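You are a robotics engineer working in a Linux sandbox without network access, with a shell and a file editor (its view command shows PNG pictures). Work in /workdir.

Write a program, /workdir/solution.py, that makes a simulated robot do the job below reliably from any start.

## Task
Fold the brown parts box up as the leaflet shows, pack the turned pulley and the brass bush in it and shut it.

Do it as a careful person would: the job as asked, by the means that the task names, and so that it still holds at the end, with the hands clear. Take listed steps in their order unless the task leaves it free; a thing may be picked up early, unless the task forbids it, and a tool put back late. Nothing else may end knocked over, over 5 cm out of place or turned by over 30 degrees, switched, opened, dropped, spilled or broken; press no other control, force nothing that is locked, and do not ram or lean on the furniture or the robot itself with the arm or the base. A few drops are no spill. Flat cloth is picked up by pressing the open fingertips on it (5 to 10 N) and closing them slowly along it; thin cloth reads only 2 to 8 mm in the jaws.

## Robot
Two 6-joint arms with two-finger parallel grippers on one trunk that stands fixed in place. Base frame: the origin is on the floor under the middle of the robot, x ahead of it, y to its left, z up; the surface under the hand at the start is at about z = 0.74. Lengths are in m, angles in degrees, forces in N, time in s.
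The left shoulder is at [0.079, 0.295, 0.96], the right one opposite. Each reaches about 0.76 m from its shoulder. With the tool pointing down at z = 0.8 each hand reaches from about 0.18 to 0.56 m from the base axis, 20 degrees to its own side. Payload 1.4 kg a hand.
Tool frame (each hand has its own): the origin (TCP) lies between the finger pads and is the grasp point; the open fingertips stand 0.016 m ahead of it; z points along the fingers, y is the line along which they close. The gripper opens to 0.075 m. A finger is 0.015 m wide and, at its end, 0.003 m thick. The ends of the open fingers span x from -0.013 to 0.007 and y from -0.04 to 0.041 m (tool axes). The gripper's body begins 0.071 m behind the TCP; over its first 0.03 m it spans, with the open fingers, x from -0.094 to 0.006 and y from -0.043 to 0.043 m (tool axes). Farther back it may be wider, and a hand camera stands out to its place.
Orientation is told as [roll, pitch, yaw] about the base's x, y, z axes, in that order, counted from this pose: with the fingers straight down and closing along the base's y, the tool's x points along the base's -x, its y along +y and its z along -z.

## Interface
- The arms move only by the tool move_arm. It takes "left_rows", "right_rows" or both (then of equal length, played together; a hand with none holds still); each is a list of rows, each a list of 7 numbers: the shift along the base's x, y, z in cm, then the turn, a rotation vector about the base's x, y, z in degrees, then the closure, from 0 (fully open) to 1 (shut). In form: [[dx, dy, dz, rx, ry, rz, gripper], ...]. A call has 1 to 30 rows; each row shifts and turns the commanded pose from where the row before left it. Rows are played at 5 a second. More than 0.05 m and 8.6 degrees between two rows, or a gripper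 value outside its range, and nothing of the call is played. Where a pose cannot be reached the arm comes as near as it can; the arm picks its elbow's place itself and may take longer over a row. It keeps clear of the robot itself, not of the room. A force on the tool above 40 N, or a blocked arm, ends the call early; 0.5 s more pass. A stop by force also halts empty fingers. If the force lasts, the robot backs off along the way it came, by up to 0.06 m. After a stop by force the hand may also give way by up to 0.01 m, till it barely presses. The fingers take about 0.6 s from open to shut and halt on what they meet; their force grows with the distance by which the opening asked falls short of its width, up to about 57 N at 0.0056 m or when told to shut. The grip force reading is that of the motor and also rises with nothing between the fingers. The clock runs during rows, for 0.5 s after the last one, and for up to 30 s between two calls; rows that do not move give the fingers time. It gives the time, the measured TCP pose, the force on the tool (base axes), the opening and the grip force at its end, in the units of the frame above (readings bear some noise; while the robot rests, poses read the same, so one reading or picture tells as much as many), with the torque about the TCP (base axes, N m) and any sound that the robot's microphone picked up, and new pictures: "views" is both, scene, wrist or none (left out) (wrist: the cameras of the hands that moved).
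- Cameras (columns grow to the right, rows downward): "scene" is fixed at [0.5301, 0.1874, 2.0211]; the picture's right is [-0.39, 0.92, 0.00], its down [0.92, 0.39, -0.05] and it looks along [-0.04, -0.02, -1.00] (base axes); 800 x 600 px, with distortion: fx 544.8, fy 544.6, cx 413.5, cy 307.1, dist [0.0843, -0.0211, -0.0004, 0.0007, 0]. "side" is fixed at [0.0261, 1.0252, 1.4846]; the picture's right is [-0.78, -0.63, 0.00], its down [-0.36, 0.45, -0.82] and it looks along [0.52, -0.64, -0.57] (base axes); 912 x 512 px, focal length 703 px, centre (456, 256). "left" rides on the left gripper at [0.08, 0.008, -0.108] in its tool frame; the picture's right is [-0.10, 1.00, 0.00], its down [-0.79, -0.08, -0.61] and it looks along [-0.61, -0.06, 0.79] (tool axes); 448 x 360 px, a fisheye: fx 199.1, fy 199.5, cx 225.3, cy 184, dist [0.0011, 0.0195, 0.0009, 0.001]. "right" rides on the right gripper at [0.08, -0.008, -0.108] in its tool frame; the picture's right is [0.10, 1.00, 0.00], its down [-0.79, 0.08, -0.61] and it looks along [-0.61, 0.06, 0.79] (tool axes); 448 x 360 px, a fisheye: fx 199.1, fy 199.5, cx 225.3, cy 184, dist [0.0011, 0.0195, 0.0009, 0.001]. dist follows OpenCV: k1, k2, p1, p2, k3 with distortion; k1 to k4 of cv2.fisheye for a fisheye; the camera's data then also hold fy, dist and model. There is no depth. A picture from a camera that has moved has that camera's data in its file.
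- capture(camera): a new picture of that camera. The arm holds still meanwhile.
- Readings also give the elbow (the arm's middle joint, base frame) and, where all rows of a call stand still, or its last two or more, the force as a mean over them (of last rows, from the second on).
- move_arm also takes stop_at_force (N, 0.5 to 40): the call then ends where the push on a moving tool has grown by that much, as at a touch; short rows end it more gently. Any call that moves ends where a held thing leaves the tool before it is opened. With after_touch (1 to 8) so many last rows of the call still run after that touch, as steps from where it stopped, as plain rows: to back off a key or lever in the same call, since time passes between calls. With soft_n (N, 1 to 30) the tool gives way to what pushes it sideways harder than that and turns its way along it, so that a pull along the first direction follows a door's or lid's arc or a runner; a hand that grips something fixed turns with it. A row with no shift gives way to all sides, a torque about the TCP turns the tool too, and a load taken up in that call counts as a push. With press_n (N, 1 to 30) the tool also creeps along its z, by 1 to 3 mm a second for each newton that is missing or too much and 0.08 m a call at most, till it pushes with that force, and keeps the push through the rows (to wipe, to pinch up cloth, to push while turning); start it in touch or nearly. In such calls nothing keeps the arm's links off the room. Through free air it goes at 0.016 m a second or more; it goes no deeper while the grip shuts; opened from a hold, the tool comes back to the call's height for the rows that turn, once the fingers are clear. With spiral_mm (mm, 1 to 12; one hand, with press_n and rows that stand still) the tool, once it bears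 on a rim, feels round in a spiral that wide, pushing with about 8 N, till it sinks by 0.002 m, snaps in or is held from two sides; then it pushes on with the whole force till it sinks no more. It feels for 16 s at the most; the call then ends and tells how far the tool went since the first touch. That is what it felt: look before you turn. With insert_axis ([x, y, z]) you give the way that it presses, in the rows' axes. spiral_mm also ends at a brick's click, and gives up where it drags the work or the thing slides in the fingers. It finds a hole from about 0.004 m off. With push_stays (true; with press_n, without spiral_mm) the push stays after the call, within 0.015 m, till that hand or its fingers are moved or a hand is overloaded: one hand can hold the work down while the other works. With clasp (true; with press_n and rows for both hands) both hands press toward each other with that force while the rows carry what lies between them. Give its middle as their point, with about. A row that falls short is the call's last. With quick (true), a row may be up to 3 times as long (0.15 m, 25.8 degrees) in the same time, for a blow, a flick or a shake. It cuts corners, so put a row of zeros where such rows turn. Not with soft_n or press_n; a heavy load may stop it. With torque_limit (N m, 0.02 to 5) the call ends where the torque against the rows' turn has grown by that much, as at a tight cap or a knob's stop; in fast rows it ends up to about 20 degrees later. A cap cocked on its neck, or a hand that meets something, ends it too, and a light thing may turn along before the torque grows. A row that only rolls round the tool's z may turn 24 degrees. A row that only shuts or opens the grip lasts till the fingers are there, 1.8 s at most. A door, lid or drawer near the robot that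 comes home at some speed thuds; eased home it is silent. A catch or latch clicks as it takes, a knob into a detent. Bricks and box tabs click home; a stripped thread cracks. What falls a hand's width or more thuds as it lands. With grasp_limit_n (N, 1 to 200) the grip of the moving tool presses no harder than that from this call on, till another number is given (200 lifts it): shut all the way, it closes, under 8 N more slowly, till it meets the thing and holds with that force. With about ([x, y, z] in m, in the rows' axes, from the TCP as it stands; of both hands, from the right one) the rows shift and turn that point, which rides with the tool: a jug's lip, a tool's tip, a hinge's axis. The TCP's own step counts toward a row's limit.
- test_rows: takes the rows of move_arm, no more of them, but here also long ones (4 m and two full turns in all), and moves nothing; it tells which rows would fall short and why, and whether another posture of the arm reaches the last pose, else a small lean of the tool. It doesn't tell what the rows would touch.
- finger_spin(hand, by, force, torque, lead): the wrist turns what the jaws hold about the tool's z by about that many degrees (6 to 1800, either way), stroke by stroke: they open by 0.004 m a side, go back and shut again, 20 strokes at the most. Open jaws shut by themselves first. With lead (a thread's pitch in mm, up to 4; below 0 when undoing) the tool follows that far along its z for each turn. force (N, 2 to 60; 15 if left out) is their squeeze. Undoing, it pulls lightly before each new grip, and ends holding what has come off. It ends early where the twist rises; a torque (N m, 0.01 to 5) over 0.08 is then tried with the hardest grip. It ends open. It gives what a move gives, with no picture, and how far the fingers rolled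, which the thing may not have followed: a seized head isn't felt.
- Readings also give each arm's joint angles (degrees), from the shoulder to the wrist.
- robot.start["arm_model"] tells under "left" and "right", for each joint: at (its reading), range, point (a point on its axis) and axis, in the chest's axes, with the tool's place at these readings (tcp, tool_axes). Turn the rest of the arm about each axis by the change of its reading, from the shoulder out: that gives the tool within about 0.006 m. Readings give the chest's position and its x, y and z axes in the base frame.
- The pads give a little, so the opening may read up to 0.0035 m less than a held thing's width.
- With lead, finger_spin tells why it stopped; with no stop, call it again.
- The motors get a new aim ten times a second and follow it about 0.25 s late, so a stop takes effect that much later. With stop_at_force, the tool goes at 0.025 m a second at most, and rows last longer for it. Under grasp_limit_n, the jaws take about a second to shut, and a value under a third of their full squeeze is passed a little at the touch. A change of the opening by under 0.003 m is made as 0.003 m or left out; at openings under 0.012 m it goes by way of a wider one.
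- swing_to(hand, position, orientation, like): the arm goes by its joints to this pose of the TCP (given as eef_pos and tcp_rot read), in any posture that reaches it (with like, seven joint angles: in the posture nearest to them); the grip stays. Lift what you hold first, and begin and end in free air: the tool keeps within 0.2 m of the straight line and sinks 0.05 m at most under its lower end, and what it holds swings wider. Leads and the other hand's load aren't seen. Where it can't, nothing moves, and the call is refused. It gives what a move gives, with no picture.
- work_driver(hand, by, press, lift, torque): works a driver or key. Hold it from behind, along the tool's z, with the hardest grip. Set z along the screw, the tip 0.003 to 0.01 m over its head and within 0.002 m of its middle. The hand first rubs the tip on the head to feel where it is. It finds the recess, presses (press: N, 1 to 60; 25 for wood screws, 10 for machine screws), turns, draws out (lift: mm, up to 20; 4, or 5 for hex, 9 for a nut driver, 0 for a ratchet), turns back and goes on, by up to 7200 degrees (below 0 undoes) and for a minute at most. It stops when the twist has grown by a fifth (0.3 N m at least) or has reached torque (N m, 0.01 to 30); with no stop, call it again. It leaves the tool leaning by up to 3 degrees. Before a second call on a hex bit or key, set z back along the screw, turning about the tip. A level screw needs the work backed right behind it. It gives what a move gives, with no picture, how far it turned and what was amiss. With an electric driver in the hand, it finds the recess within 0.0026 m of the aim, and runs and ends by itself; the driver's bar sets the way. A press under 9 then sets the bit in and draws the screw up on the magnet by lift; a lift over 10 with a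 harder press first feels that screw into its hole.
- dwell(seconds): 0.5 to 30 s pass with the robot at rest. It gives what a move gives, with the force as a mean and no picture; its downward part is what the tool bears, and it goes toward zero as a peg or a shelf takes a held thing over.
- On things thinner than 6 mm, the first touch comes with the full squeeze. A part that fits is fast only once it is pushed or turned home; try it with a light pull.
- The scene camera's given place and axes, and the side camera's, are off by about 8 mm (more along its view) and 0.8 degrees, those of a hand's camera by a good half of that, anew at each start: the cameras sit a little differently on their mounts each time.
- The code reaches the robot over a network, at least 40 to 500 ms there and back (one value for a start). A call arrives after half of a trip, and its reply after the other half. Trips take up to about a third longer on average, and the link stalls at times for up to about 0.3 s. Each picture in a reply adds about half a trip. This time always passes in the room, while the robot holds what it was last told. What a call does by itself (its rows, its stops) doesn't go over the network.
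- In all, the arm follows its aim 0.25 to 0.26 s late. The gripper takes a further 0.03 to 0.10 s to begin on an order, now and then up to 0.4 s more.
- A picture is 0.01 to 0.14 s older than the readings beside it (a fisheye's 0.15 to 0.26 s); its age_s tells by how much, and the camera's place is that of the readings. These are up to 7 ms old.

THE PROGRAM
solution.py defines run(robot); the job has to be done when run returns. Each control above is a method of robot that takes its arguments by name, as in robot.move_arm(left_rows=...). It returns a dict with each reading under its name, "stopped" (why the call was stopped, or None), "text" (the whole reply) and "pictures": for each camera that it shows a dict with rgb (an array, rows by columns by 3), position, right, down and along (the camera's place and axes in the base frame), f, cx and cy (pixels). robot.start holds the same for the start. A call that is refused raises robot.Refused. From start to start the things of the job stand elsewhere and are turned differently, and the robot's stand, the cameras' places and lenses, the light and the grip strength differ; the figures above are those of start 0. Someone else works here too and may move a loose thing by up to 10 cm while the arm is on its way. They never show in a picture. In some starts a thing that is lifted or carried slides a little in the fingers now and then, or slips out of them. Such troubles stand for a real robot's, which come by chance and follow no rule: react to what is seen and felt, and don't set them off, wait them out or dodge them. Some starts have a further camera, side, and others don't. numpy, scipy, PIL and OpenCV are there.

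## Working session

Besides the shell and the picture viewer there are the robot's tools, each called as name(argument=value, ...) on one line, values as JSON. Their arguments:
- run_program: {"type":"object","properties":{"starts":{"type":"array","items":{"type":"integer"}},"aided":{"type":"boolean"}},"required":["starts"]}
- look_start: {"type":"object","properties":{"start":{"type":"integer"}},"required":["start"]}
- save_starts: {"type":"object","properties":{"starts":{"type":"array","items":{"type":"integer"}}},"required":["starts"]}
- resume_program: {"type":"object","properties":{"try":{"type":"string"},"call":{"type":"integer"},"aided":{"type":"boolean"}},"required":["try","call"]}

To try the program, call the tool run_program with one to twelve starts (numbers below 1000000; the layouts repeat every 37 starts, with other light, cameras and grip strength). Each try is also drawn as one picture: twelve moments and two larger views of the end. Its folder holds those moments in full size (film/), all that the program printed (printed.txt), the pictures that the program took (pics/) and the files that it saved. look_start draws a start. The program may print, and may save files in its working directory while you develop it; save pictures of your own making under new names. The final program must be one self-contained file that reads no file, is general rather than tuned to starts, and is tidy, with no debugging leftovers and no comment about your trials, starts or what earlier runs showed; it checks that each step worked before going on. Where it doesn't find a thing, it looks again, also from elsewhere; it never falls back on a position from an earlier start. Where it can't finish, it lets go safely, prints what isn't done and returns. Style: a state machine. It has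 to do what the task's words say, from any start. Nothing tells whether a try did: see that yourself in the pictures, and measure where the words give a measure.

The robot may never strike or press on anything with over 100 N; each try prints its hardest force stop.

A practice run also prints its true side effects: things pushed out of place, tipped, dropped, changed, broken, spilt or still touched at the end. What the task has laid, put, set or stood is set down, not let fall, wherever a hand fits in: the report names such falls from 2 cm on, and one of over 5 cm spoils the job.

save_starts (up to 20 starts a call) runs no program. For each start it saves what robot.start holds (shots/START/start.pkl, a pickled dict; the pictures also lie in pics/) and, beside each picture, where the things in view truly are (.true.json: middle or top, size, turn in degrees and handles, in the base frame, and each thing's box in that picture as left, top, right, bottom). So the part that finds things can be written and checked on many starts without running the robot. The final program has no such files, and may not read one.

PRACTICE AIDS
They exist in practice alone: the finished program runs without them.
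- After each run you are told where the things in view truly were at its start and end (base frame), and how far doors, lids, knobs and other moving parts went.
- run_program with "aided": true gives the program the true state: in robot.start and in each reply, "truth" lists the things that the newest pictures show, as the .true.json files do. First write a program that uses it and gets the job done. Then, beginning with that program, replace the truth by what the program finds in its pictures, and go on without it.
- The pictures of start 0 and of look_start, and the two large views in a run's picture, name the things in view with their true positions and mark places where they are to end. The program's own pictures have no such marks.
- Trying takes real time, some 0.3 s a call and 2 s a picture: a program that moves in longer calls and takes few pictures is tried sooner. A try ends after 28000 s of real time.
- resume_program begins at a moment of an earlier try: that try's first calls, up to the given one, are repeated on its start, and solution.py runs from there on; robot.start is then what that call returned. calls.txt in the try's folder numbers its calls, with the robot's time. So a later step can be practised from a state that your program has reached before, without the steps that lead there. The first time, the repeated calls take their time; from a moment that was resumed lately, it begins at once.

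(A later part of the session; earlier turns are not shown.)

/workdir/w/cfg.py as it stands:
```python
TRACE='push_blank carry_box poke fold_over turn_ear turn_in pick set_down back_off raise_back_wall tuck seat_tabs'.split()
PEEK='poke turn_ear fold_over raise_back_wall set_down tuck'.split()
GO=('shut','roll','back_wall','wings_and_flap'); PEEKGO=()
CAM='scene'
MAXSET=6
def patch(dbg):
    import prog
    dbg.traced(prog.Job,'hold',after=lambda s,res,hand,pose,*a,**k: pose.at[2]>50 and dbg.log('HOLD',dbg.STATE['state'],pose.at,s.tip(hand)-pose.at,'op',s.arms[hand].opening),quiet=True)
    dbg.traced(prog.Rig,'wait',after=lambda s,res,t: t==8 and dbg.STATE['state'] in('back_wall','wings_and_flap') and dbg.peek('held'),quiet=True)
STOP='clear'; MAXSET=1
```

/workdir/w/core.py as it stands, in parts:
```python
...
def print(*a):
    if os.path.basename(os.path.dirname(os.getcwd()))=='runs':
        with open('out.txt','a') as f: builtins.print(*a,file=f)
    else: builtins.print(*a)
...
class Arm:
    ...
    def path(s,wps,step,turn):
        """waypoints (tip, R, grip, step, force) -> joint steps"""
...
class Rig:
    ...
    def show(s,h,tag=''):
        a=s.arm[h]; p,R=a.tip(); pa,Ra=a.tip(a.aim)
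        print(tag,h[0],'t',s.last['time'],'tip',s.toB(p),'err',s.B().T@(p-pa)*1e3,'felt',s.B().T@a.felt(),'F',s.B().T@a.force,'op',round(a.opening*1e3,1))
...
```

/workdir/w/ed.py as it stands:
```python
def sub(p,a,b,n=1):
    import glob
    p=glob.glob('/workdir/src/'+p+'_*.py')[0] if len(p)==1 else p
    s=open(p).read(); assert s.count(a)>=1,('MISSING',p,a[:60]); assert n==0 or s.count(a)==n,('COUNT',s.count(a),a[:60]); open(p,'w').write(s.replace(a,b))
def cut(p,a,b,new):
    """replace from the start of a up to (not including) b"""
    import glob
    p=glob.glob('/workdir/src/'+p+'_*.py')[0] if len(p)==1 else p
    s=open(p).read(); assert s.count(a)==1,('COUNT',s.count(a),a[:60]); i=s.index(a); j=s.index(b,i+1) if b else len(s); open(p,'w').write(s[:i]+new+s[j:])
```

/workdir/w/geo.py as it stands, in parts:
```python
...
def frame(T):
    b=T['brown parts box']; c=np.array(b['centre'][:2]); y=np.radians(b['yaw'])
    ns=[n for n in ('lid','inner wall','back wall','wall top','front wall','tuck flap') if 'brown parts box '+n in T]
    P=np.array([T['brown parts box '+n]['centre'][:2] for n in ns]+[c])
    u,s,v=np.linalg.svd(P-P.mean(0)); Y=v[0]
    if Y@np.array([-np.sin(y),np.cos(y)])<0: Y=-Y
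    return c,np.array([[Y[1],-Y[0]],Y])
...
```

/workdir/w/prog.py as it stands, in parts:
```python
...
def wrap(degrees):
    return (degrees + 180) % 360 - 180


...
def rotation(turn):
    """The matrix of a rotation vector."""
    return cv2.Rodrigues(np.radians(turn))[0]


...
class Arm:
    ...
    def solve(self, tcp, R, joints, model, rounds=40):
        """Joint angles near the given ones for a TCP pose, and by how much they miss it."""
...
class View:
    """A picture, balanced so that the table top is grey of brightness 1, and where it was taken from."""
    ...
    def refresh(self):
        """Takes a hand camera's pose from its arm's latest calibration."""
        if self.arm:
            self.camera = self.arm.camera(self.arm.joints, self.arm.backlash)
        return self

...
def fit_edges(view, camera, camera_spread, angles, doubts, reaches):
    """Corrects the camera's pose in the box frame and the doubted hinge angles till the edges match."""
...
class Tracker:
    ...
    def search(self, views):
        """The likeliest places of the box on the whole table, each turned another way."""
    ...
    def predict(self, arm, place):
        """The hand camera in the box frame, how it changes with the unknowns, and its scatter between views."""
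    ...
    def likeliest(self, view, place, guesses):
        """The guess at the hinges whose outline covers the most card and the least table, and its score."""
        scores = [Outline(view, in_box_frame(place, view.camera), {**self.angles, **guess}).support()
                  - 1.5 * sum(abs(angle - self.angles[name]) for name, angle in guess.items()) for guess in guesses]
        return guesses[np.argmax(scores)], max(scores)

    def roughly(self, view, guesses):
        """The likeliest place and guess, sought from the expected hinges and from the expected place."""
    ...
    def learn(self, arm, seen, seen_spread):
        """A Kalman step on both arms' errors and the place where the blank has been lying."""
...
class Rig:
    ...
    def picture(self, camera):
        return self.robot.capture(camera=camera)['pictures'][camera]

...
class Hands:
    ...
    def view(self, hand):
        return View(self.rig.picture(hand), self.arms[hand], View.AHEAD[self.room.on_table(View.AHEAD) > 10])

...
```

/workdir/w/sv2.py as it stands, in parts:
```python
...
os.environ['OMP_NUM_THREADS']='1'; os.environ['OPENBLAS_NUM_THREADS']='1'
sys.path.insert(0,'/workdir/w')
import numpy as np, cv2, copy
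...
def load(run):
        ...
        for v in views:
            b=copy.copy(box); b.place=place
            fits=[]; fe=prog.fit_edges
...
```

```bash
cd /workdir; sed -i 's/b=copy.copy(box)/b=copy(box)/' w/sv2.py
(python3 w/sv2.py runs/146_start4064 runs/138_start3959 runs/138_start3961 > /tmp/a.txt &  python3 w/sv2.py runs/138_start3988 runs/138_start3991 runs/138_start3992 > /tmp/b.txt; wait); cat /tmp/a.txt /tmp/b.txt
```

```text
runs/146_start4064 [417. 142.  76.]
    [ 320.  180. -108.] 1.86 [0.34 0.17 0.27 0.23 0.32 0.39 0.13] - 75 c0.08 s0.15|+ 74 c0.02 s0.09|- 79 c0.09 s0.12|+ 75 c0.02 s0.08|- 72 c0.10 s0.13|- 65 c0.08 s0.07
    [400. 140.  76.] 1.85 [ 0.67 -0.2   0.4   0.08  0.24  0.54  0.12] +194 c0.02 s0.00|+ 88 c0.01 s0.00|+191 c0.02 s0.00|+107 c0.02 s0.00|+194 c0.02 s0.00|+154 c0.02 s0.00
    [300. 140. -76.] 0.80 [ 0.11  0.04  0.26  0.08  0.17  0.25 -0.1 ] - 71 c0.08 s0.15|+ 74 c0.02 s0.12|- 73 c0.09 s0.12|+ 75 c0.02 s0.08|- 72 c0.10 s0.12|- 66 c0.08 s0.09
   13.9s
runs/138_start3959 [430. 181. -91.]
    [420. 180. -92.] 2.65 [ 0.56  0.26  0.63  0.23  0.72 -0.04  0.27] +177 c0.02 s0.00|+113 c0.01 s0.00|+217 c0.02 s0.01|+132 c0.02 s0.00|+219 c0.01 s0.02|+149 c0.01 s0.00
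    [520. 180. 100.] 1.17 [ 0.29 -0.2   0.33  0.05  0.33  0.03  0.34] - 60 c0.04 s0.19|+ 72 c0.06 s0.07|+ 88 c0.06 s0.14|+ 65 c0.07 s0.09|- 86 c0.05 s0.18|- 53 c0.17 s0.01
    [480. 160.  68.] 0.72 [ 0.21 -0.2   0.28  0.12  0.23 -0.08  0.16] - 69 c0.05 s0.21|+ 71 c0.04 s0.07|+ 84 c0.06 s0.14|+ 67 c0.06 s0.10|- 84 c0.05 s0.17|+ 47 c0.07 s0.07
   11.3s
runs/138_start3961 [345. 261.  23.]
    [340. 260.  28.] 1.41 [ 0.66 -0.18  0.72 -0.1   0.47 -0.19  0.02] +234 c0.02 s0.00|+100 c0.01 s0.01|+224 c0.02 s0.00|- 35 c0.08 s0.19|+158 c0.02 s0.00|+199 c0.01 s0.00
    [ 280.  360. -148.] 0.82 [ 0.49 -0.07  0.45 -0.07  0.31 -0.09 -0.2 ] + 80 c0.07 s0.13|+ 76 c0.01 s0.07|- 97 c0.06 s0.15|- 34 c0.10 s0.14|- 76 c0.04 s0.23|+102 c0.03 s0.14
    [340. 260.  68.] 0.55 [ 0.24 -0.09  0.24 -0.1   0.29 -0.12  0.08] +234 c0.02 s0.00|-  9 c0.05 s0.09|+223 c0.02 s0.00|- 19 c0.18 s0.12|+158 c0.02 s0.00|- 19 c0.04 s0.51
   9.3s
runs/138_start3988 [ 380.  -40. -109.]
    [ 360.  -40. -108.] 2.73 [0.77 0.41 0.43 0.2  0.39 0.01 0.53] +230 c0.01 s0.00|+224 c0.01 s0.00|+159 c0.01 s0.00|+176 c0.02 s0.00|+218 c0.02 s0.00|+246 c0.01 s0.00
    [420. -60.  68.] 1.62 [ 0.42  0.39  0.34  0.07  0.27 -0.02  0.15] +102 c0.05 s0.09|- 96 c0.06 s0.16|+ 77 c0.06 s0.07|+ 79 c0.07 s0.12|+ 87 c0.06 s0.12|+108 c0.06 s0.12
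    [ 360.  -40. -140.] 0.75 [ 0.16  0.21  0.16 -0.05  0.05  0.07  0.15] +230 c0.01 s0.00|+224 c0.01 s0.00|+159 c0.01 s0.00|+176 c0.02 s0.00|+218 c0.02 s0.00|+246 c0.01 s0.00
   10.2s
runs/138_start3991 [ 348.   81. -154.]
    [ 340.   80. -156.] 3.43 [0.47 0.62 0.27 0.32 0.54 0.65 0.56] +220 c0.02 s0.00|+237 c0.02 s0.00|+183 c0.01 s0.00|+148 c0.02 s0.00|+229 c0.03 s0.00|+237 c0.02 s0.00
    [380. -20.  28.] 2.42 [0.48 0.52 0.1  0.15 0.3  0.49 0.38] - 86 c0.04 s0.19|+ 85 c0.07 s0.14|-100 c0.04 s0.17|- 79 c0.10 s0.05|+ 97 c0.07 s0.13|-111 c0.08 s0.11
    [ 320.   80. -124.] 0.94 [ 0.25  0.23  0.19 -0.07  0.11  0.21  0.02] +220 c0.02 s0.00|+237 c0.02 s0.00|+183 c0.01 s0.00|+148 c0.02 s0.00|+229 c0.03 s0.00|+237 c0.02 s0.00
   12.4s
runs/138_start3992 [ 395.  280. -104.]
    [ 400.  280. -108.] 4.40 [0.78 0.63 0.73 0.27 0.77 0.6  0.62] +231 c0.02 s0.00|+118 c0.01 s0.00|+249 c0.02 s0.00|+ 90 c0.01 s0.00|+225 c0.03 s0.00|+137 c0.02 s0.00
    [500. 260.  76.] 2.78 [0.5  0.45 0.38 0.04 0.58 0.41 0.42] - 94 c0.05 s0.16|+ 79 c0.05 s0.04|-103 c0.06 s0.15|+ 64 c0.07 s0.00|- 86 c0.06 s0.16|- 80 c0.09 s0.07
    [380. 280. -76.] 0.99 [ 0.21  0.09  0.12 -0.01  0.17  0.25  0.16] +231 c0.02 s0.00|+118 c0.01 s0.00|+249 c0.02 s0.00|- 20 c0.10 s0.35|+225 c0.03 s0.00|+136 c0.02 s0.00
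   9.7s
```

```bash
cd /workdir; grep -n "\.search(\|\.locate(" src/*.py; grep -n "locate\|fit_edges" w/dbg.py
python3 - <<'EOF'
import sys; sys.path.insert(0,'w')
from ed import sub
sub('d','''    def locate(self, view, guesses=({},), calibrate=False):
        """Updates the place, and the hinges for which angles are guessed. False if the box doesn't show."""
        arm, (place, guess) = view.arm, self.roughly(view, guesses)
        camera, H, scatter = self.predict(arm, place)
        angles = {**self.angles, **guess}
        spread = H[:, :-3] @ self.spread[:-3, :-3] @ H[:, :-3].T + H[:, -3:] * self.LOOSE ** 2 @ H[:, -3:].T + scatter
        doubts = {**{name: 2 for name, angle in angles.items() if angle > 15}, **dict.fromkeys(guess, 8)}
        fit = fit_edges(view, camera, spread, angles, doubts, (16, 12, 8, 5, 3, 3) if calibrate else (8, 6, 4, 3, 3))
        if fit.matched < 40 or fit.conflict > self.foreign or fit.spill > .15:
            return False
        self.place = place + self.LOOSE ** 2 * (H[:, -3:].T @ np.linalg.solve(spread, fit.change))
        self.angles.update({name: fit.angles[name] for name in guess})
        if not calibrate:
            self.anchor = None
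        elif fit.matched > 90:
            self.learn(arm, (camera[0] + fit.change[:3], camera[1] @ rotation(fit.change[3:])), fit.spread[:6, :6])
        return True
''','''    def finely(self, view, place, guess, wide):
        """Fits the outline to the picture's edges. Gives the fit, the better place and the camera in the box frame."""
        camera, H, scatter = self.predict(view.arm, place)
        angles = {**self.angles, **guess}
        spread = H[:, :-3] @ self.spread[:-3, :-3] @ H[:, :-3].T + H[:, -3:] * self.LOOSE ** 2 @ H[:, -3:].T + scatter
        doubts = {**{name: 2 for name, angle in angles.items() if angle > 15}, **dict.fromkeys(guess, 8)}
        fit = fit_edges(view, camera, spread, angles, doubts, (16, 12, 8, 5, 3, 3) if wide else (8, 6, 4, 3, 3))
        return (fit, place + self.LOOSE ** 2 * (H[:, -3:].T @ np.linalg.solve(spread, fit.change)),
                (camera[0] + fit.change[:3], camera[1] @ rotation(fit.change[3:])))

    def evidence(self, views, place):
        """How many points of the outline meet edges in these pictures with the box near this place."""
        return sum(self.finely(view, *self.roughly(view, place, ({},)), True)[0].matched for view in views)

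    def locate(self, view, guesses=({},), calibrate=False):
        """Updates the place, and the hinges for which angles are guessed. False if the box doesn't show."""
        place, guess = self.roughly(view, self.place, guesses)
        fit, place, camera = self.finely(view, place, guess, calibrate)
        if fit.matched < 40 or fit.conflict > self.foreign or fit.spill > .15:
            return False
        self.place = place
        self.angles.update({name: fit.angles[name] for name in guess})
        if not calibrate:
            self.anchor = None
        elif fit.matched > 90:
            self.learn(view.arm, camera, fit.spread[:6, :6])
        return True
''')
sub('d','''    def roughly(self, view, guesses):''','''    def roughly(self, view, expected, guesses):''')
sub('d','''        for guess in {}, self.likeliest(view, self.place, guesses)[0]:
            place = self.place
''','''        for guess in {}, self.likeliest(view, expected, guesses)[0]:
            place = expected
''')
sub('j','''        for self.box.place in self.box.search(self.views + [View(self.rig.picture('scene'))]):
''','''        places = self.box.search(self.views + [View(self.rig.picture('scene'))])
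        for self.box.place in sorted(places, key=lambda place: -self.box.evidence(self.views, place)):
''')
EOF
grep -n "roughly" src/*.py w/dbg.py; cat src/[a-y]_*.py > w/prog.py; awk 'length>120' w/prog.py; sed -n 95,119p w/dbg.py
```

```text
src/h_hands.py:60:            if self.box.locate(views[-1], guesses):
src/h_hands.py:63:        for self.box.place in self.box.search(views + [View(self.rig.picture('scene'))]):
src/h_hands.py:64:            if any(self.box.locate(view, guesses) for view in views):
src/h_hands.py:77:        if self.box.locate(self.view(hand), guesses) and distance(self.box.place, place) < 12:
src/h_hands.py:81:        return self.box.locate(self.view(hand), guesses)
src/h_hands.py:125:        if self.box.locate(self.view(hand), calibrate=True) and distance(self.box.place, before) > 12:
src/j_job.py:76:        for self.box.place in self.box.search(self.views + [View(self.rig.picture('scene'))]):
src/j_job.py:77:            if sum(self.box.locate(view.refresh(), calibrate=True) for view in self.views[::-1]) >= 2:
src/j_job.py:93:                    self.box.locate(self.views[-1], calibrate=True)
89:    fe=prog.fit_edges
91:    prog.fit_edges=fit
92:    lo=Tracker.locate
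93:    def locate(s,view,guesses=({},),calibrate=False):
97:        log('locate',n,view.arm.hand[0],'OK' if ok else 'FAIL','L'*(sum(s.lessons.values())-les),'m%d c%.2f s%.2f'%(f.matched,f.conflict,f.spill),s.place,'mv',d(s.place,before),*(('err',d(s.place,tp)) if tp is not None else ()),
101:    Tracker.locate=locate
src/d_track.py:43:    def roughly(self, view, expected, guesses):
src/d_track.py:68:        return sum(self.finely(view, *self.roughly(view, place, ({},)), True)[0].matched for view in views)
src/d_track.py:72:        place, guess = self.roughly(view, self.place, guesses)
        ok=lo(s,view,guesses,calibrate); f=STATE['fit']; T=view.truth; tp=true_place(T) if T else None
        d=lambda a,b: vec(*(a-b)[:2],wrap(a[2]-b[2]))
        log('locate',n,view.arm.hand[0],'OK' if ok else 'FAIL','L'*(sum(s.lessons.values())-les),'m%d c%.2f s%.2f'%(f.matched,f.conflict,f.spill),s.place,'mv',d(s.place,before),*(('err',d(s.place,tp)) if tp is not None else ()),
            *(('|',{k:s.angles.get(k,0) for k in guesses[0]}) if guesses[0] else ()),*(('| T',{k:true_angles(T).get(k,999) for k in guesses[0]}) if T and guesses[0] else ()))
        if STATE['state'] not in('survey','calibrate','clear'): checkpoint()
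        return ok
    Tracker.locate=locate
    sp=Hands.spot_part
    fp=prog.find_part
    def find_part_(*a,**k): STATE['part']=fp(*a,**k); return STATE['part']
    prog.find_part=find_part_
    def spot_part(s,view,part,*a,**k):
        at=sp(s,view,part,*a,**k); n=save_view(view,kind='part',part=part.name,args=a); tp=true_parts(view.truth or {}).get(part.name); best,cl=STATE['part'][:2]
        log('spot',n,part,'OK' if at is not None else 'none','%.2f'%cl,best[:2],*(('err',(best-tp)[:2]) if tp is not None else ()))
        return at
    Hands.spot_part=spot_part
    for name in CFG.get('TRACE',()):
        if hasattr(Job,name): traced(Job,name,after=(lambda s,res,*a,n=name,**k: peek(n)) if name in CFG.get('PEEK',()) else None)
    if CFG.get('GO'):
        def after(s,res,hand,*poses,**k):
            if STATE.get('state') in CFG['GO']:
                p=poses[-1]; r=STATE['reply']
                log('go',hand[0],p.at,'miss',s.tip(hand,p.point)-p.at,*(('rot',turn_of(about_z(-s.box.place[2])@s.arms[hand].measured().turn@p.turn.T)) if CFG.get('ROT') else ()),'op',s.arms[hand].opening,'/%.0f'%r[hand+'_finger_force'],'F',np.array(r[hand+'_contact_force'])@about_z(s.box.place[2]))
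                if STATE.get('state') in CFG.get('PEEKGO',()): peek(cam=CFG.get('CAM','scene'))
        traced(Job,'go',after=after,quiet=True)
```

```bash
cd /workdir; cat > w/sv3.py <<'EOF'
import sys; sys.path.insert(0,'/workdir/w')
from sv2 import *
for run in sys.argv[1:]:
    try: job,views,scene,t=load(run)
    except Exception as e: print(run,'ERR',repr(e)); continue
    true=np.array([t['centre'][0]*1000,t['centre'][1]*1000,t['yaw']]) if t else None
    box=job.box; places=box.search(views+[scene]); ev=[box.evidence(views,p) for p in places]
    box.place=places[int(np.argmax(ev))]
    n=sum(box.locate(v.refresh(),calibrate=True) for v in views[::-1])
    print(run,ev,[int(wrap(p[2]-true[2])) for p in places],n,'err',np.round([*(box.place-true)[:2],wrap(box.place[2]-true[2])]),flush=True)
EOF
nohup python3 w/sv3.py runs/146_start4064 runs/137_start39* runs/138_start39* > /tmp/sv3.txt 2>&1 &
./build
```

```text
(no output)
```

run_program(starts=[4064,3995,3994], aided=true)

```text
start 4064: the program ran to its end; ended at 86 s after 30 calls; force stops 0; side effects: none; picture: runs/147_start4064/film.png
truly, at the start (base frame, m): brown parts box middle [0.417, 0.142, 0.741], turned 76.0 degrees; turned pulley middle [0.574, -0.065, 0.748], turned 175.0 degrees; brown parts box inside top [0.415, 0.143, 0.743], turned 76.0 degrees; brass bush middle [0.435, -0.119, 0.749], turned 172.0 degrees; brown parts box back wall middle [0.329, 0.164, 0.741], turned to -0.0 degrees (shut 90.0, open 0.0); brown parts box right back ear middle [0.36, 0.28, 0.741], turned to 0.0 degrees (shut 90.0, open 0.0); brown parts box lid middle [0.246, 0.184, 0.741], turned to -0.0 degrees (shut 90.0, open 0.0); brown parts box right lid wing middle [0.268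, 0.29, 0.741], turned to 0.0 degrees (shut 90.0, open 0.0); brown parts box right side middle [0.445, 0.26, 0.741], turned to -0.0 degrees (shut 90.0, open 0.0); brown parts box lid flap middle [0.167, 0.203, 0.741], turned to -0.0 degrees (shut 90.0, open 0.0); brown parts box left back ear middle [0.303, 0.046, 0.741], turned to 0.0 degrees (shut 90.0, open 0.0); brown parts box left lid wing middle [0.218, 0.08, 0.741], turned to 0.0 degrees (shut 90.0, open 0.0); brown parts box left side middle [0.389, 0.025, 0.741], turned to -0.0 degrees (shut 90.0, open 0.0); brown parts box front wall middle [0.505, 0.121, 0.741], turned to -0.0 degrees (shut 90.0, open 0.0); brown parts box right front ear middle [0.531, 0.239, 0.741], turned to -0.0 degrees (shut 90.0, open 0.0); brown parts box wall top middle [0.537, 0.113, 0.741], turned to -0.0 degrees (shut 90.0, open 0.0)
truly, at the end (base frame, m): brown parts box middle [0.417, 0.142, 0.741], turned 76.0 degrees; turned pulley middle [0.574, -0.065, 0.748], turned 175.0 degrees; brown parts box inside top [0.415, 0.143, 0.743], turned 76.0 degrees; brass bush middle [0.435, -0.119, 0.749], turned 172.0 degrees; brown parts box front wall middle [0.505, 0.121, 0.741], turned to -0.0 degrees (shut 90.0, open 0.0); brown parts box left side middle [0.389, 0.025, 0.741], turned to -0.0 degrees (shut 90.0, open 0.0); brown parts box wall top middle [0.537, 0.113, 0.741], turned to -0.0 degrees (shut 90.0, open 0.0); brown parts box left front ear middle [0.474, 0.005, 0.741], turned to -0.0 degrees (shut 90.0, open 0.0); brown parts box back wall middle [0.329, 0.164, 0.741], turned to -0.0 degrees (shut 90.0, open 0.0); brown parts box inner wall middle [0.568, 0.106, 0.741], turned to -0.0 degrees (shut 90.0, open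 0.0); brown parts box left back ear middle [0.303, 0.046, 0.741], turned to 0.0 degrees (shut 90.0, open 0.0); brown parts box right side middle [0.445, 0.26, 0.741], turned to -0.0 degrees (shut 90.0, open 0.0); brown parts box right front ear middle [0.531, 0.239, 0.741], turned to -0.0 degrees (shut 90.0, open 0.0); brown parts box right back ear middle [0.36, 0.28, 0.741], turned to 0.0 degrees (shut 90.0, open 0.0); brown parts box lid middle [0.246, 0.184, 0.741], turned to -0.0 degrees (shut 90.0, open 0.0); brown parts box left lid wing middle [0.218, 0.08, 0.741], turned to 0.0 degrees (shut 90.0, open 0.0)
truly, parts that move: brown parts box back wall turns from 90 (shut) to 0 (open) degrees: -0 at the start, -0 to -0 on the way, -0 at the end; brown parts box right back ear turns from 90 (shut) to 0 (open) degrees: 0 at the start, 0 to 0 on the way, 0 at the end; brown parts box lid turns from 90 (shut) to 0 (open) degrees: -0 at the start, -0 to -0 on the way, -0 at the end; brown parts box right lid wing turns from 90 (shut) to 0 (open) degrees: 0 at the start, 0 to 0 on the way, 0 at the end; brown parts box right side turns from 90 (shut) to 0 (open) degrees: -0 at the start, -0 to -0 on the way, -0 at the end; brown parts box lid flap turns from 90 (shut) to 0 (open) degrees: -0 at the start, -0 to -0 on the way, -0 at the end; brown parts box left back ear turns from 90 (shut) to 0 (open) degrees: 0 at the start, 0 to 0 on the way, 0 at the end; brown parts box left lid wing turns from 90 (shut) to 0 (open) degrees: 0 at the start, 0 to 0 on the way, 0 at the end
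The box is folded, packed and shut.

start 3995: the program ran to its end; ended at 84 s after 30 calls; force stops 0; side effects: none; picture: runs/147_start3995/film.png
truly, at the start (base frame, m): brown parts box middle [0.387, 0.068, 0.741], turned 68.0 degrees; turned pulley middle [0.42, -0.154, 0.748], turned -41.0 degrees; brown parts box inside top [0.385, 0.069, 0.743], turned 68.0 degrees; brass bush middle [0.281, -0.181, 0.749], turned -39.0 degrees; brown parts box left side middle [0.341, -0.043, 0.741], turned to -0.0 degrees (shut 90.0, open 0.0); brown parts box lid middle [0.224, 0.136, 0.741], turned to -0.0 degrees (shut 90.0, open 0.0); brown parts box back wall middle [0.303, 0.103, 0.741], turned to -0.0 degrees (shut 90.0, open 0.0); brown parts box left front ear middle [0.422, -0.076, 0.741], turned to -0.0 degrees (shut 90.0, open 0.0); brown parts box left back ear middle [0.26, -0.01, 0.741], turned to 0.0 degrees (shut 90.0, open 0.0); brown parts box left lid wing middle [0.18, 0.037, 0.741], turned to 0.0 degrees (shut 90.0, open 0.0); brown parts box lid flap middle [0.149, 0.166, 0.741], turned to -0.0 degrees (shut 90.0, open 0.0); brown parts box right lid wing middle [0.263, 0.236, 0.741], turned to 0.0 degrees (shut 90.0, open 0.0); brown parts box right back ear middle [0.352, 0.213, 0.741], turned to 0.0 degrees (shut 90.0, open 0.0); brown parts box right side middle [0.433, 0.18, 0.741], turned to -0.0 degrees (shut 90.0, open 0.0); brown parts box front wall middle [0.471, 0.034, 0.741], turned to -0.0 degrees (shut 90.0, open 0.0); brown parts box wall top middle [0.501, 0.021, 0.741], turned to -0.0 degrees (shut 90.0, open 0.0)
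truly, at the end (base frame, m): brown parts box middle [0.387, 0.068, 0.741], turned 68.0 degrees; turned pulley middle [0.42, -0.154, 0.748], turned -41.0 degrees; brown parts box inside top [0.385, 0.069, 0.743], turned 68.0 degrees; brass bush middle [0.281, -0.181, 0.749], turned -39.0 degrees; brown parts box front wall middle [0.471, 0.034, 0.741], turned to -0.0 degrees (shut 90.0, open 0.0); brown parts box wall top middle [0.501, 0.021, 0.741], turned to -0.0 degrees (shut 90.0, open 0.0); brown parts box left side middle [0.341, -0.043, 0.741], turned to -0.0 degrees (shut 90.0, open 0.0); brown parts box left front ear middle [0.422, -0.076, 0.741], turned to -0.0 degrees (shut 90.0, open 0.0); brown parts box inner wall middle [0.53, 0.009, 0.741], turned to -0.0 degrees (shut 90.0, open 0.0); brown parts box back wall middle [0.303, 0.103, 0.741], turned to -0.0 degrees (shut 90.0, open 0.0); brown parts box right side middle [0.433, 0.18, 0.741], turned to -0.0 degrees (shut 90.0, open 0.0); brown parts box right front ear middle [0.514, 0.146, 0.741], turned to -0.0 degrees (shut 90.0, open 0.0); brown parts box left back ear middle [0.26, -0.01, 0.741], turned to 0.0 degrees (shut 90.0, open 0.0); brown parts box right back ear middle [0.352, 0.213, 0.741], turned to 0.0 degrees (shut 90.0, open 0.0); brown parts box lid middle [0.224, 0.136, 0.741], turned to -0.0 degrees (shut 90.0, open 0.0); brown parts box left lid wing middle [0.18, 0.037, 0.741], turned to 0.0 degrees (shut 90.0, open 0.0)
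truly, parts that move: brown parts box left side turns from 90 (shut) to 0 (open) degrees: -0 at the start, -0 to -0 on the way, -0 at the end; brown parts box lid turns from 90 (shut) to 0 (open) degrees: -0 at the start, -0 to -0 on the way, -0 at the end; brown parts box back wall turns from 90 (shut) to 0 (open) degrees: -0 at the start, -0 to -0 on the way, -0 at the end; brown parts box left front ear turns from 90 (shut) to 0 (open) degrees: -0 at the start, -0 to -0 on the way, -0 at the end; brown parts box left back ear turns from 90 (shut) to 0 (open) degrees: 0 at the start, 0 to 0 on the way, 0 at the end; brown parts box left lid wing turns from 90 (shut) to 0 (open) degrees: 0 at the start, 0 to 0 on the way, 0 at the end; brown parts box lid flap turns from 90 (shut) to 0 (open) degrees: -0 at the start, -0 to -0 on the way, -0 at the end; brown parts box right lid wing turns from 90 (shut) to 0 (open) degrees: 0 at the start, 0 to 0 on the way, 0 at the end
The box is folded, packed and shut.

start 3994: the program ran to its end; ended at 78 s after 30 calls; force stops 0; side effects: none; picture: runs/147_start3994/film.png
truly, at the start (base frame, m): brown parts box middle [0.384, 0.216, 0.741], turned 42.0 degrees; turned pulley middle [0.222, -0.009, 0.748], turned -163.0 degrees; brown parts box inside top [0.383, 0.217, 0.743], turned 42.0 degrees; brass bush middle [0.395, -0.088, 0.749], turned -38.0 degrees; brown parts box back wall middle [0.323, 0.283, 0.741], turned to -0.0 degrees (shut 90.0, open 0.0); brown parts box lid middle [0.265, 0.346, 0.741], turned to -0.0 degrees (shut 90.0, open 0.0); brown parts box left back ear middle [0.236, 0.199, 0.741], turned to 0.0 degrees (shut 90.0, open 0.0); brown parts box right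 back ear middle [0.414, 0.362, 0.741], turned to 0.0 degrees (shut 90.0, open 0.0); brown parts box left side middle [0.295, 0.134, 0.741], turned to -0.0 degrees (shut 90.0, open 0.0); brown parts box right side middle [0.473, 0.297, 0.741], turned to -0.0 degrees (shut 90.0, open 0.0); brown parts box left lid wing middle [0.184, 0.275, 0.741], turned to 0.0 degrees (shut 90.0, open 0.0); brown parts box right lid wing middle [0.343, 0.421, 0.741], turned to 0.0 degrees (shut 90.0, open 0.0); brown parts box front wall middle [0.446, 0.149, 0.741], turned to -0.0 degrees (shut 90.0, open 0.0); brown parts box lid flap middle [0.211, 0.405, 0.741], turned to -0.0 degrees (shut 90.0, open 0.0); brown parts box wall top middle [0.468, 0.125, 0.741], turned to -0.0 degrees (shut 90.0, open 0.0); brown parts box left front ear middle [0.355, 0.07, 0.741], turned to -0.0 degrees (shut 90.0, open 0.0)
truly, at the end (base frame, m): brown parts box middle [0.384, 0.216, 0.741], turned 42.0 degrees; turned pulley middle [0.222, -0.009, 0.748], turned -163.0 degrees; brown parts box inside top [0.383, 0.217, 0.743], turned 42.0 degrees; brass bush middle [0.395, -0.088, 0.749], turned -38.0 degrees; brown parts box front wall middle [0.446, 0.149, 0.741], turned to -0.0 degrees (shut 90.0, open 0.0); brown parts box wall top middle [0.468, 0.125, 0.741], turned to -0.0 degrees (shut 90.0, open 0.0); brown parts box inner wall middle [0.489, 0.101, 0.741], turned to -0.0 degrees (shut 90.0, open 0.0); brown parts box left side middle [0.295, 0.134, 0.741], turned to -0.0 degrees (shut 90.0, open 0.0); brown parts box left front ear middle [0.355, 0.07, 0.741], turned to -0.0 degrees (shut 90.0, open 0.0); brown parts box back wall middle [0.323, 0.283, 0.741], turned to -0.0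 degrees (shut 90.0, open 0.0); brown parts box right side middle [0.473, 0.297, 0.741], turned to -0.0 degrees (shut 90.0, open 0.0); brown parts box right front ear middle [0.533, 0.232, 0.741], turned to -0.0 degrees (shut 90.0, open 0.0); brown parts box left back ear middle [0.236, 0.199, 0.741], turned to 0.0 degrees (shut 90.0, open 0.0); brown parts box right back ear middle [0.414, 0.362, 0.741], turned to 0.0 degrees (shut 90.0, open 0.0); brown parts box lid flap middle [0.211, 0.405, 0.741], turned to -0.0 degrees (shut 90.0, open 0.0); brown parts box lid middle [0.265, 0.346, 0.741], turned to -0.0 degrees (shut 90.0, open 0.0)
truly, parts that move: brown parts box back wall turns from 90 (shut) to 0 (open) degrees: -0 at the start, -0 to -0 on the way, -0 at the end; brown parts box lid turns from 90 (shut) to 0 (open) degrees: -0 at the start, -0 to -0 on the way, -0 at the end; brown parts box left back ear turns from 90 (shut) to 0 (open) degrees: 0 at the start, 0 to 0 on the way, 0 at the end; brown parts box right back ear turns from 90 (shut) to 0 (open) degrees: 0 at the start, 0 to 0 on the way, 0 at the end; brown parts box left side turns from 90 (shut) to 0 (open) degrees: -0 at the start, -0 to -0 on the way, -0 at the end; brown parts box right side turns from 90 (shut) to 0 (open) degrees: -0 at the start, -0 to -0 on the way, -0 at the end; brown parts box left lid wing turns from 90 (shut) to 0 (open) degrees: 0 at the start, 0 to 0 on the way, 0 at the end; brown parts box right lid wing turns from 90 (shut) to 0 (open) degrees: 0 at the start, 0 to 0 on the way, 0 at the end
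The box is folded, packed and shut.
```

```bash
cd /workdir; grep -h "locate\|END\|SETB" runs/147_start4064/out.txt | cut -c1-150; for s in 3995 3994; do grep -h "locate\|END\|SETB" runs/147_start$s/out.txt | tail -3 | cut -c1-150; done; cat /tmp/sv3.txt; ./build final; python3 -m py_compile solution.py; diff w/solution_143.py solution.py; awk 'length>120' solution.py
```

```text
  11   17.4 locate v1 r OK L m155 c0.02 s0.00 [421.8 143.4 76.7] mv [21.8 3.4 0.7] err [4.8 1.4 0.4]
  11   17.4 locate v2 l OK L m192 c0.02 s0.00 [431.9 138.8 75.5] mv [10.2 -4.6 -1.3] err [14.9 -3.2 -0.9]
  11   17.4 locate v3 r OK L m110 c0.02 s0.00 [430.1 136.6 75.1] mv [-1.8 -2.1 -0.3] err [13.1 -5.4 -1.2]
  11   17.4 locate v4 l OK L m189 c0.02 s0.00 [428.9 136.4 75.3] mv [-1.2 -0.3 0.2] err [11.9 -5.6 -1.0]
  11   17.4 locate v5 r OK  m85 c0.02 s0.00 [427.5 137.7 75.7] mv [-1.5 1.3 0.4] err [10.5 -4.3 -0.6]
  11   17.4 locate v6 l OK L m194 c0.02 s0.00 [429.3 136.0 75.3] mv [1.8 -1.7 -0.4] err [12.3 -6.0 -1.0]
  14   41.6 locate v7 l OK L m156 c0.02 s0.00 [429.5 135.7 75.3] mv [0.2 -0.3 -0.0] err [12.5 -6.3 -1.0]
  16   45.9 locate v8 l OK L m116 c0.01 s0.00 [429.2 136.1 75.3] mv [-0.3 0.5 0.0] err [12.2 -5.9 -1.0]
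  18   50.0 locate v9 l OK L m150 c0.01 s0.00 [429.0 136.3 75.4] mv [-0.2 0.2 0.0] err [12.0 -5.7 -0.9]
  20   55.4 locate v10 l OK L m107 c0.01 s0.00 [429.2 135.9 75.3] mv [0.1 -0.4 -0.0] err [12.2 -6.1 -1.0]
  23   64.1 locate v11 r OK L m182 c0.01 s0.00 [429.1 136.0 75.3] mv [-0.0 0.0 -0.0] err [12.1 -6.0 -1.0]
  25   68.2 locate v12 r OK L m140 c0.01 s0.00 [429.2 136.2 75.4] mv [0.1 0.3 0.0] err [12.2 -5.8 -1.0]
  27   71.6 locate v13 r OK L m142 c0.01 s0.00 [429.5 137.1 75.5] mv [0.3 0.9 0.1] err [12.5 -4.9 -0.8]
  29   77.4 locate v14 r OK L m119 c0.00 s0.00 [429.5 136.7 75.5] mv [-0.1 -0.3 -0.0] err [12.5 -5.3 -0.9]
  30   77.4 END setbacks {} real 101 s cpu 30 s
  27   70.2 locate v13 r OK L m155 c0.01 s0.00 [377.7 69.4 67.7] mv [0.1 0.3 0.0] err [-9.3 1.4 0.2]
  29   75.7 locate v14 r OK L m122 c0.01 s0.00 [377.7 69.2 67.7] mv [-0.1 -0.2 -0.0] err [-9.3 1.2 0.2]
  30   75.7 END setbacks {} real 98 s cpu 28 s
  27   65.1 locate v13 r OK L m168 c0.00 s0.00 [379.3 212.2 41.7] mv [0.2 0.7 0.1] err [-4.7 -3.8 -0.8]
  29   70.4 locate v14 r OK L m143 c0.01 s0.00 [379.3 212.3 41.7] mv [-0.0 0.1 -0.0] err [-4.7 -3.7 -0.8]
  30   70.4 END setbacks {} real 92 s cpu 30 s
runs/146_start4064 [np.int64(440), np.int64(928), np.int64(431)] [176, 0, -152] 6 err [12. -6. -1.]
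runs/137_start3922 [np.int64(1005), np.int64(409), np.int64(1001)] [-1, -177, 31] 6 err [6. 2. 1.]
runs/137_start3923 [np.int64(1290), np.int64(534), np.int64(1290)] [-3, 173, 29] 6 err [ 6.  1. -0.]
runs/137_start3924 [np.int64(960), np.int64(441), np.int64(948)] [5, -179, -27] 6 err [-2. -4. -1.]
runs/137_start3927 [np.int64(1279), np.int64(546), np.int64(1279)] [-2, 174, -34] 6 err [4. 6. 1.]
runs/137_start3931 [np.int64(1039), np.int64(410), np.int64(442)] [2, 170, -158] 6 err [ 5. -3.  0.]
runs/137_start3933 [np.int64(1267), np.int64(579), np.int64(579)] [-2, -178, 150] 6 err [-5. -6. -1.]
runs/137_start3935 [np.int64(1005), np.int64(412), np.int64(1006)] [4, -180, -28] 6 err [2. 5. 1.]
676c676
<     def roughly(self, view, guesses):
---
>     def roughly(self, view, expected, guesses):
679,680c679,680
<         for guess in {}, self.likeliest(view, self.place, guesses)[0]:
<             place = self.place
---
>         for guess in {}, self.likeliest(view, expected, guesses)[0]:
>             place = expected
689,692c689,691
<     def locate(self, view, guesses=({},), calibrate=False):
<         """Updates the place, and the hinges for which angles are guessed. False if the box doesn't show."""
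<         arm, (place, guess) = view.arm, self.roughly(view, guesses)
<         camera, H, scatter = self.predict(arm, place)
---
>     def finely(self, view, place, guess, wide):
>         """Fits the outline to the picture's edges. Gives the fit, the better place and the camera in the box frame."""
>         camera, H, scatter = self.predict(view.arm, place)
696c695,706
<         fit = fit_edges(view, camera, spread, angles, doubts, (16, 12, 8, 5, 3, 3) if calibrate else (8, 6, 4, 3, 3))
---
>         fit = fit_edges(view, camera, spread, angles, doubts, (16, 12, 8, 5, 3, 3) if wide else (8, 6, 4, 3, 3))
>         return (fit, place + self.LOOSE ** 2 * (H[:, -3:].T @ np.linalg.solve(spread, fit.change)),
>                 (camera[0] + fit.change[:3], camera[1] @ rotation(fit.change[3:])))
> 
>     def evidence(self, views, place):
>         """How many points of the outline meet edges in these pictures with the box near this place."""
>         return sum(self.finely(view, *self.roughly(view, place, ({},)), True)[0].matched for view in views)
> 
>     def locate(self, view, guesses=({},), calibrate=False):
>         """Updates the place, and the hinges for which angles are guessed. False if the box doesn't show."""
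>         place, guess = self.roughly(view, self.place, guesses)
>         fit, place, camera = self.finely(view, place, guess, calibrate)
699c709
<         self.place = place + self.LOOSE ** 2 * (H[:, -3:].T @ np.linalg.solve(spread, fit.change))
---
>         self.place = place
704c714
<             self.learn(arm, (camera[0] + fit.change[:3], camera[1] @ rotation(fit.change[3:])), fit.spread[:6, :6])
---
>             self.learn(view.arm, camera, fit.spread[:6, :6])
1925c1935,1936
<         for self.box.place in self.box.search(self.views + [View(self.rig.picture('scene'))]):
---
>         places = self.box.search(self.views + [View(self.rig.picture('scene'))])
>         for self.box.place in sorted(places, key=lambda place: -self.box.evidence(self.views, place)):
```

```bash
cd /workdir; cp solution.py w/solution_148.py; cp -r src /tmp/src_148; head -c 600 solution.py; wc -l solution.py
```

```text
"""Fold the brown parts box, pack the pulley and the bush in it and shut it.

Lengths are in mm, angles in degrees and forces in N. "World" is the robot's base frame with z counted from the
table top. The box frame lies in the middle of the box's bottom: X across it, Y toward the lid, Z up.
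"""
from collections import Counter, namedtuple
from contextlib import suppress
from copy import copy
from functools import partial
from itertools import product

import cv2
import numpy as np
from scipy import ndimage
from scipy.spatial import cKDTree

HANDS = ('left', 'right')
TABLE_TOP = np.array([0, 0, 2317 solution.py
```

run_program(starts=[4101,4070,4072,4075,4078,4081,4084,4088,4090,4096,4104,4105])

```text
start 4101: the program ran to its end; ended at 1677 s after 632 calls; force stops 0; side effects: none; picture: runs/148_start4101/film.png
truly, at the start (base frame, m): brown parts box middle [0.417, 0.142, 0.741], turned 76.0 degrees; turned pulley middle [0.574, -0.065, 0.748], turned 175.0 degrees; brown parts box inside top [0.415, 0.143, 0.743], turned 76.0 degrees; brass bush middle [0.435, -0.119, 0.749], turned 172.0 degrees; brown parts box back wall middle [0.329, 0.164, 0.741], turned to -0.0 degrees (shut 90.0, open 0.0); brown parts box right back ear middle [0.36, 0.28, 0.741], turned to 0.0 degrees (shut 90.0, open 0.0); brown parts box lid middle [0.246, 0.184, 0.741], turned to -0.0 degrees (shut 90.0, open 0.0); brown parts box right lid wing middle [0.268, 0.29, 0.741], turned to 0.0 degrees (shut 90.0, open 0.0); brown parts box right side middle [0.445, 0.26, 0.741], turned to -0.0 degrees (shut 90.0, open 0.0); brown parts box left back ear middle [0.303, 0.046, 0.741], turned to 0.0 degrees (shut 90.0, open 0.0); brown parts box lid flap middle [0.167, 0.203, 0.741], turned to -0.0 degrees (shut 90.0, open 0.0); brown parts box left lid wing middle [0.218, 0.08, 0.741], turned to 0.0 degrees (shut 90.0, open 0.0); brown parts box left side middle [0.389, 0.025, 0.741], turned to -0.0 degrees (shut 90.0, open 0.0); brown parts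 box front wall middle [0.505, 0.121, 0.741], turned to -0.0 degrees (shut 90.0, open 0.0); brown parts box right front ear middle [0.531, 0.239, 0.741], turned to -0.0 degrees (shut 90.0, open 0.0); brown parts box wall top middle [0.537, 0.113, 0.741], turned to -0.0 degrees (shut 90.0, open 0.0)
truly, at the end (base frame, m): brown parts box middle [0.349, -0.055, 0.741], turned 1.0 degrees; turned pulley middle [0.307, -0.055, 0.751], turned 152.0 degrees; brown parts box inside top [0.349, -0.053, 0.743], turned 1.0 degrees; brown parts box left front ear middle [0.288, -0.114, 0.77], turned to 89.6 degrees (shut 90.0, open 0.0); brown parts box wall top middle [0.35, -0.113, 0.8], turned to 82.4 degrees (shut 90.0, open 0.0); brown parts box front wall middle [0.35, -0.117, 0.771], turned to 89.6 degrees (shut 90.0, open 0.0); brown parts box inner wall middle [0.35, -0.11, 0.772], turned to 96.9 degrees (shut 90.0, open 0.0); brown parts box lid flap middle [0.35, -0.105, 0.776], turned to 88.0 degrees (shut 90.0, open 0.0); brown parts box right front ear middle [0.412, -0.112, 0.771], turned to 89.6 degrees (shut 90.0, open 0.0); brown parts box left side middle [0.258, -0.056, 0.771], turned to 90.1 degrees (shut 90.0, open 0.0); brown parts box left lid wing middle [0.263, -0.052, 0.779], turned to 92.9 degrees (shut 90.0, open 0.0); brown parts box lid middle [0.349, -0.048, 0.8], turned to 91.8 degrees (shut 90.0, open 0.0); brown parts box left back ear middle [0.286, 0.003, 0.77], turned to 89.5 degrees (shut 90.0, open 0.0); brown parts box back wall middle [0.348, 0.008, 0.771], turned to 87.8 degrees (shut 90.0, open 0.0); brown parts box right back ear middle [0.411, 0.004, 0.771], turned to 89.5 degrees (shut 90.0, open 0.0); brown parts box right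 lid wing middle [0.435, -0.05, 0.779], turned to 91.8 degrees (shut 90.0, open 0.0)
truly, parts that move: brown parts box back wall turns from 90 (shut) to 0 (open) degrees: -0 at the start, -1.9 to 90.4 on the way, 87.8 at the end; brown parts box right back ear turns from 90 (shut) to 0 (open) degrees: 0 at the start, -28.9 to 148 on the way, 89.5 at the end; brown parts box lid turns from 90 (shut) to 0 (open) degrees: -0 at the start, -0.6 to 91.8 on the way, 91.8 at the end; brown parts box right lid wing turns from 90 (shut) to 0 (open) degrees: 0 at the start, -0.6 to 156.8 on the way, 91.8 at the end; brown parts box right side turns from 90 (shut) to 0 (open) degrees: -0 at the start, -0 to 147.3 on the way, 89.5 at the end; brown parts box left back ear turns from 90 (shut) to 0 (open) degrees: 0 at the start, -50.6 to 147.4 on the way, 89.5 at the end; brown parts box lid flap turns from 90 (shut) to 0 (open) degrees: -0 at the start, -21.9 to 103.7 on the way, 88 at the end; brown parts box left lid wing turns from 90 (shut) to 0 (open) degrees: 0 at the start, 0 to 158.1 on the way, 92.9 at the end
The box is folded, packed and shut.

start 4070: the program ran to its end; ended at 1253 s after 563 calls; force stops 0; side effects: none; picture: runs/148_start4070/film.png
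truly, at the start (base frame, m): brown parts box middle [0.43, 0.181, 0.741], turned -91.0 degrees; turned pulley middle [0.38, -0.016, 0.748], turned 135.0 degrees; brown parts box inside top [0.432, 0.181, 0.743], turned -91.0 degrees; brass bush middle [0.573, -0.073, 0.749], turned -154.0 degrees; brown parts box front wall middle [0.34, 0.182, 0.741], turned to -0.0 degrees (shut 90.0, open 0.0); brown parts box wall top middle [0.307, 0.182, 0.741], turned to -0.0 degrees (shut 90.0, open 0.0); brown parts box inner wall middle [0.275, 0.183, 0.741], turned to -0.0 degrees (shut 90.0, open 0.0); brown parts box left front ear middle [0.344, 0.302, 0.741], turned to -0.0 degrees (shut 90.0, open 0.0); brown parts box left side middle [0.432, 0.301, 0.741], turned to -0.0 degrees (shut 90.0, open 0.0); brown parts box right front ear middle [0.341, 0.061, 0.741], turned to -0.0 degrees (shut 90.0, open 0.0); brown parts box right side middle [0.429, 0.06, 0.741], turned to -0.0 degrees (shut 90.0, open 0.0); brown parts box back wall middle [0.521, 0.179, 0.741], turned to -0.0 degrees (shut 90.0, open 0.0); brown parts box left back ear middle [0.52, 0.3, 0.741], turned to 0.0 degrees (shut 90.0, open 0.0); brown parts box right back ear middle [0.516, 0.059, 0.741], turned to 0.0 degrees (shut 90.0, open 0.0); brown parts box lid middle [0.607, 0.178, 0.741], turned to -0.0 degrees (shut 90.0, open 0.0); brown parts box left lid wing middle [0.611, 0.286, 0.741], turned to 0.0 degrees (shut 90.0, open 0.0)
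truly, at the end (base frame, m): brown parts box middle [0.351, -0.068, 0.741], turned -1.0 degrees; turned pulley middle [0.315, -0.065, 0.751], turned 68.0 degrees; brown parts box inside top [0.352, -0.066, 0.743], turned -1.0 degrees; brass bush middle [0.38, -0.066, 0.752], turned -177.0 degrees; brown parts box left front ear middle [0.289, -0.126, 0.771], turned to 89.6 degrees (shut 90.0, open 0.0); brown parts box wall top middle [0.351, -0.126, 0.8], turned to 80.6 degrees (shut 90.0, open 0.0); brown parts box front wall middle [0.351, -0.13, 0.771], turned to 89.6 degrees (shut 90.0, open 0.0); brown parts box inner wall middle [0.351, -0.123, 0.772], turned to 98.6 degrees (shut 90.0, open 0.0); brown parts box lid flap middle [0.351, -0.118, 0.777], turned to 88.5 degrees (shut 90.0, open 0.0); brown parts box left lid wing middle [0.265, -0.063, 0.78], turned to 91.4 degrees (shut 90.0, open 0.0); brown parts box left side middle [0.26, -0.067, 0.771], turned to 89.9 degrees (shut 90.0, open 0.0); brown parts box right front ear middle [0.413, -0.127, 0.771], turned to 89.6 degrees (shut 90.0, open 0.0); brown parts box lid middle [0.352, -0.061, 0.801], turned to 91.2 degrees (shut 90.0, open 0.0); brown parts box left back ear middle [0.29, -0.009, 0.771], turned to 89.5 degrees (shut 90.0, open 0.0); brown parts box back wall middle [0.352, -0.005, 0.771], turned to 87.8 degrees (shut 90.0, open 0.0); brown parts box right back ear middle [0.414, -0.01, 0.771], turned to 89.5 degrees (shut 90.0, open 0.0)
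truly, parts that move: brown parts box front wall turns from 90 (shut) to 0 (open) degrees: -0 at the start, -0.4 to 90.4 on the way, 89.6 at the end; brown parts box wall top turns from 90 (shut) to 0 (open) degrees: -0 at the start, -0 to 97.4 on the way, 80.6 at the end; brown parts box inner wall turns from 90 (shut) to 0 (open) degrees: -0 at the start, -0 to 109.8 on the way, 98.6 at the end; brown parts box left front ear turns from 90 (shut) to 0 (open) degrees: -0 at the start, -30.3 to 138.9 on the way, 89.6 at the end; brown parts box left side turns from 90 (shut) to 0 (open) degrees: -0 at the start, -0.1 to 147.6 on the way, 89.9 at the end; brown parts box right front ear turns from 90 (shut) to 0 (open) degrees: -0 at the start, -36 to 140.2 on the way, 89.6 at the end; brown parts box right side turns from 90 (shut) to 0 (open) degrees: -0 at the start, -0 to 148.9 on the way, 89.9 at the end; brown parts box back wall turns from 90 (shut) to 0 (open) degrees: -0 at the start, -2.7 to 90.4 on the way, 87.8 at the end
The box is folded, packed and shut.

start 4072: the program ran to its end; ended at 1573 s after 587 calls; force stops 0; side effects: none; picture: runs/148_start4072/film.png
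truly, at the start (base frame, m): brown parts box middle [0.345, 0.261, 0.741], turned 23.0 degrees; turned pulley middle [0.274, -0.133, 0.748], turned -126.0 degrees; brown parts box inside top [0.345, 0.263, 0.743], turned 23.0 degrees; brass bush middle [0.373, 0.022, 0.749], turned 128.0 degrees; brown parts box left front ear middle [0.268, 0.134, 0.741], turned to -0.0 degrees (shut 90.0, open 0.0); brown parts box inner wall middle [0.405, 0.118, 0.741], turned to -0.0 degrees (shut 90.0, open 0.0); brown parts box wall top middle [0.393, 0.148, 0.741], turned to -0.0 degrees (shut 90.0, open 0.0); brown parts box left side middle [0.234, 0.215, 0.741], turned to -0.0 degrees (shut 90.0, open 0.0); brown parts box back wall middle [0.31, 0.345, 0.741], turned to -0.0 degrees (shut 90.0, open 0.0); brown parts box front wall middle [0.38, 0.178, 0.741], turned to -0.0 degrees (shut 90.0, open 0.0); brown parts box left back ear middle [0.2, 0.296, 0.741], turned to 0.0 degrees (shut 90.0, open 0.0); brown parts box right side middle [0.456, 0.308, 0.741], turned to -0.0 degrees (shut 90.0, open 0.0); brown parts box lid middle [0.277, 0.424, 0.741], turned to -0.0 degrees (shut 90.0, open 0.0); brown parts box left lid wing middle [0.177, 0.385, 0.741], turned to 0.0 degrees (shut 90.0, open 0.0); brown parts box right back ear middle [0.422, 0.389, 0.741], turned to 0.0 degrees (shut 90.0, open 0.0); brown parts box right front ear middle [0.49, 0.227, 0.741], turned to -0.0 degrees (shut 90.0, open 0.0)
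truly, at the end (base frame, m): brown parts box middle [0.367, -0.062, 0.741], turned 0.0 degrees; turned pulley middle [0.327, -0.062, 0.751], turned 168.0 degrees; brown parts box inside top [0.367, -0.06, 0.743], turned 0.0 degrees; brass bush middle [0.392, -0.06, 0.752], turned 31.0 degrees; brown parts box left front ear middle [0.305, -0.12, 0.771], turned to 89.6 degrees (shut 90.0, open 0.0); brown parts box wall top middle [0.367, -0.12, 0.8], turned to 81.3 degrees (shut 90.0, open 0.0); brown parts box front wall middle [0.367, -0.124, 0.771], turned to 89.6 degrees (shut 90.0, open 0.0); brown parts box inner wall middle [0.367, -0.116, 0.772], turned to 97.9 degrees (shut 90.0, open 0.0); brown parts box lid flap middle [0.367, -0.112, 0.776], turned to 87.9 degrees (shut 90.0, open 0.0); brown parts box right front ear middle [0.429, -0.12, 0.771], turned to 89.6 degrees (shut 90.0, open 0.0); brown parts box left side middle [0.276, -0.061, 0.771], turned to 90.0 degrees (shut 90.0, open 0.0); brown parts box left lid wing middle [0.281, -0.057, 0.779], turned to 91.1 degrees (shut 90.0, open 0.0); brown parts box lid middle [0.367, -0.055, 0.8], turned to 91.8 degrees (shut 90.0, open 0.0); brown parts box left back ear middle [0.306, -0.003, 0.771], turned to 89.5 degrees (shut 90.0, open 0.0); brown parts box back wall middle [0.368, 0.001, 0.771], turned to 87.8 degrees (shut 90.0, open 0.0); brown parts box right back ear middle [0.43, -0.004, 0.771], turned to 89.5 degrees (shut 90.0, open 0.0)
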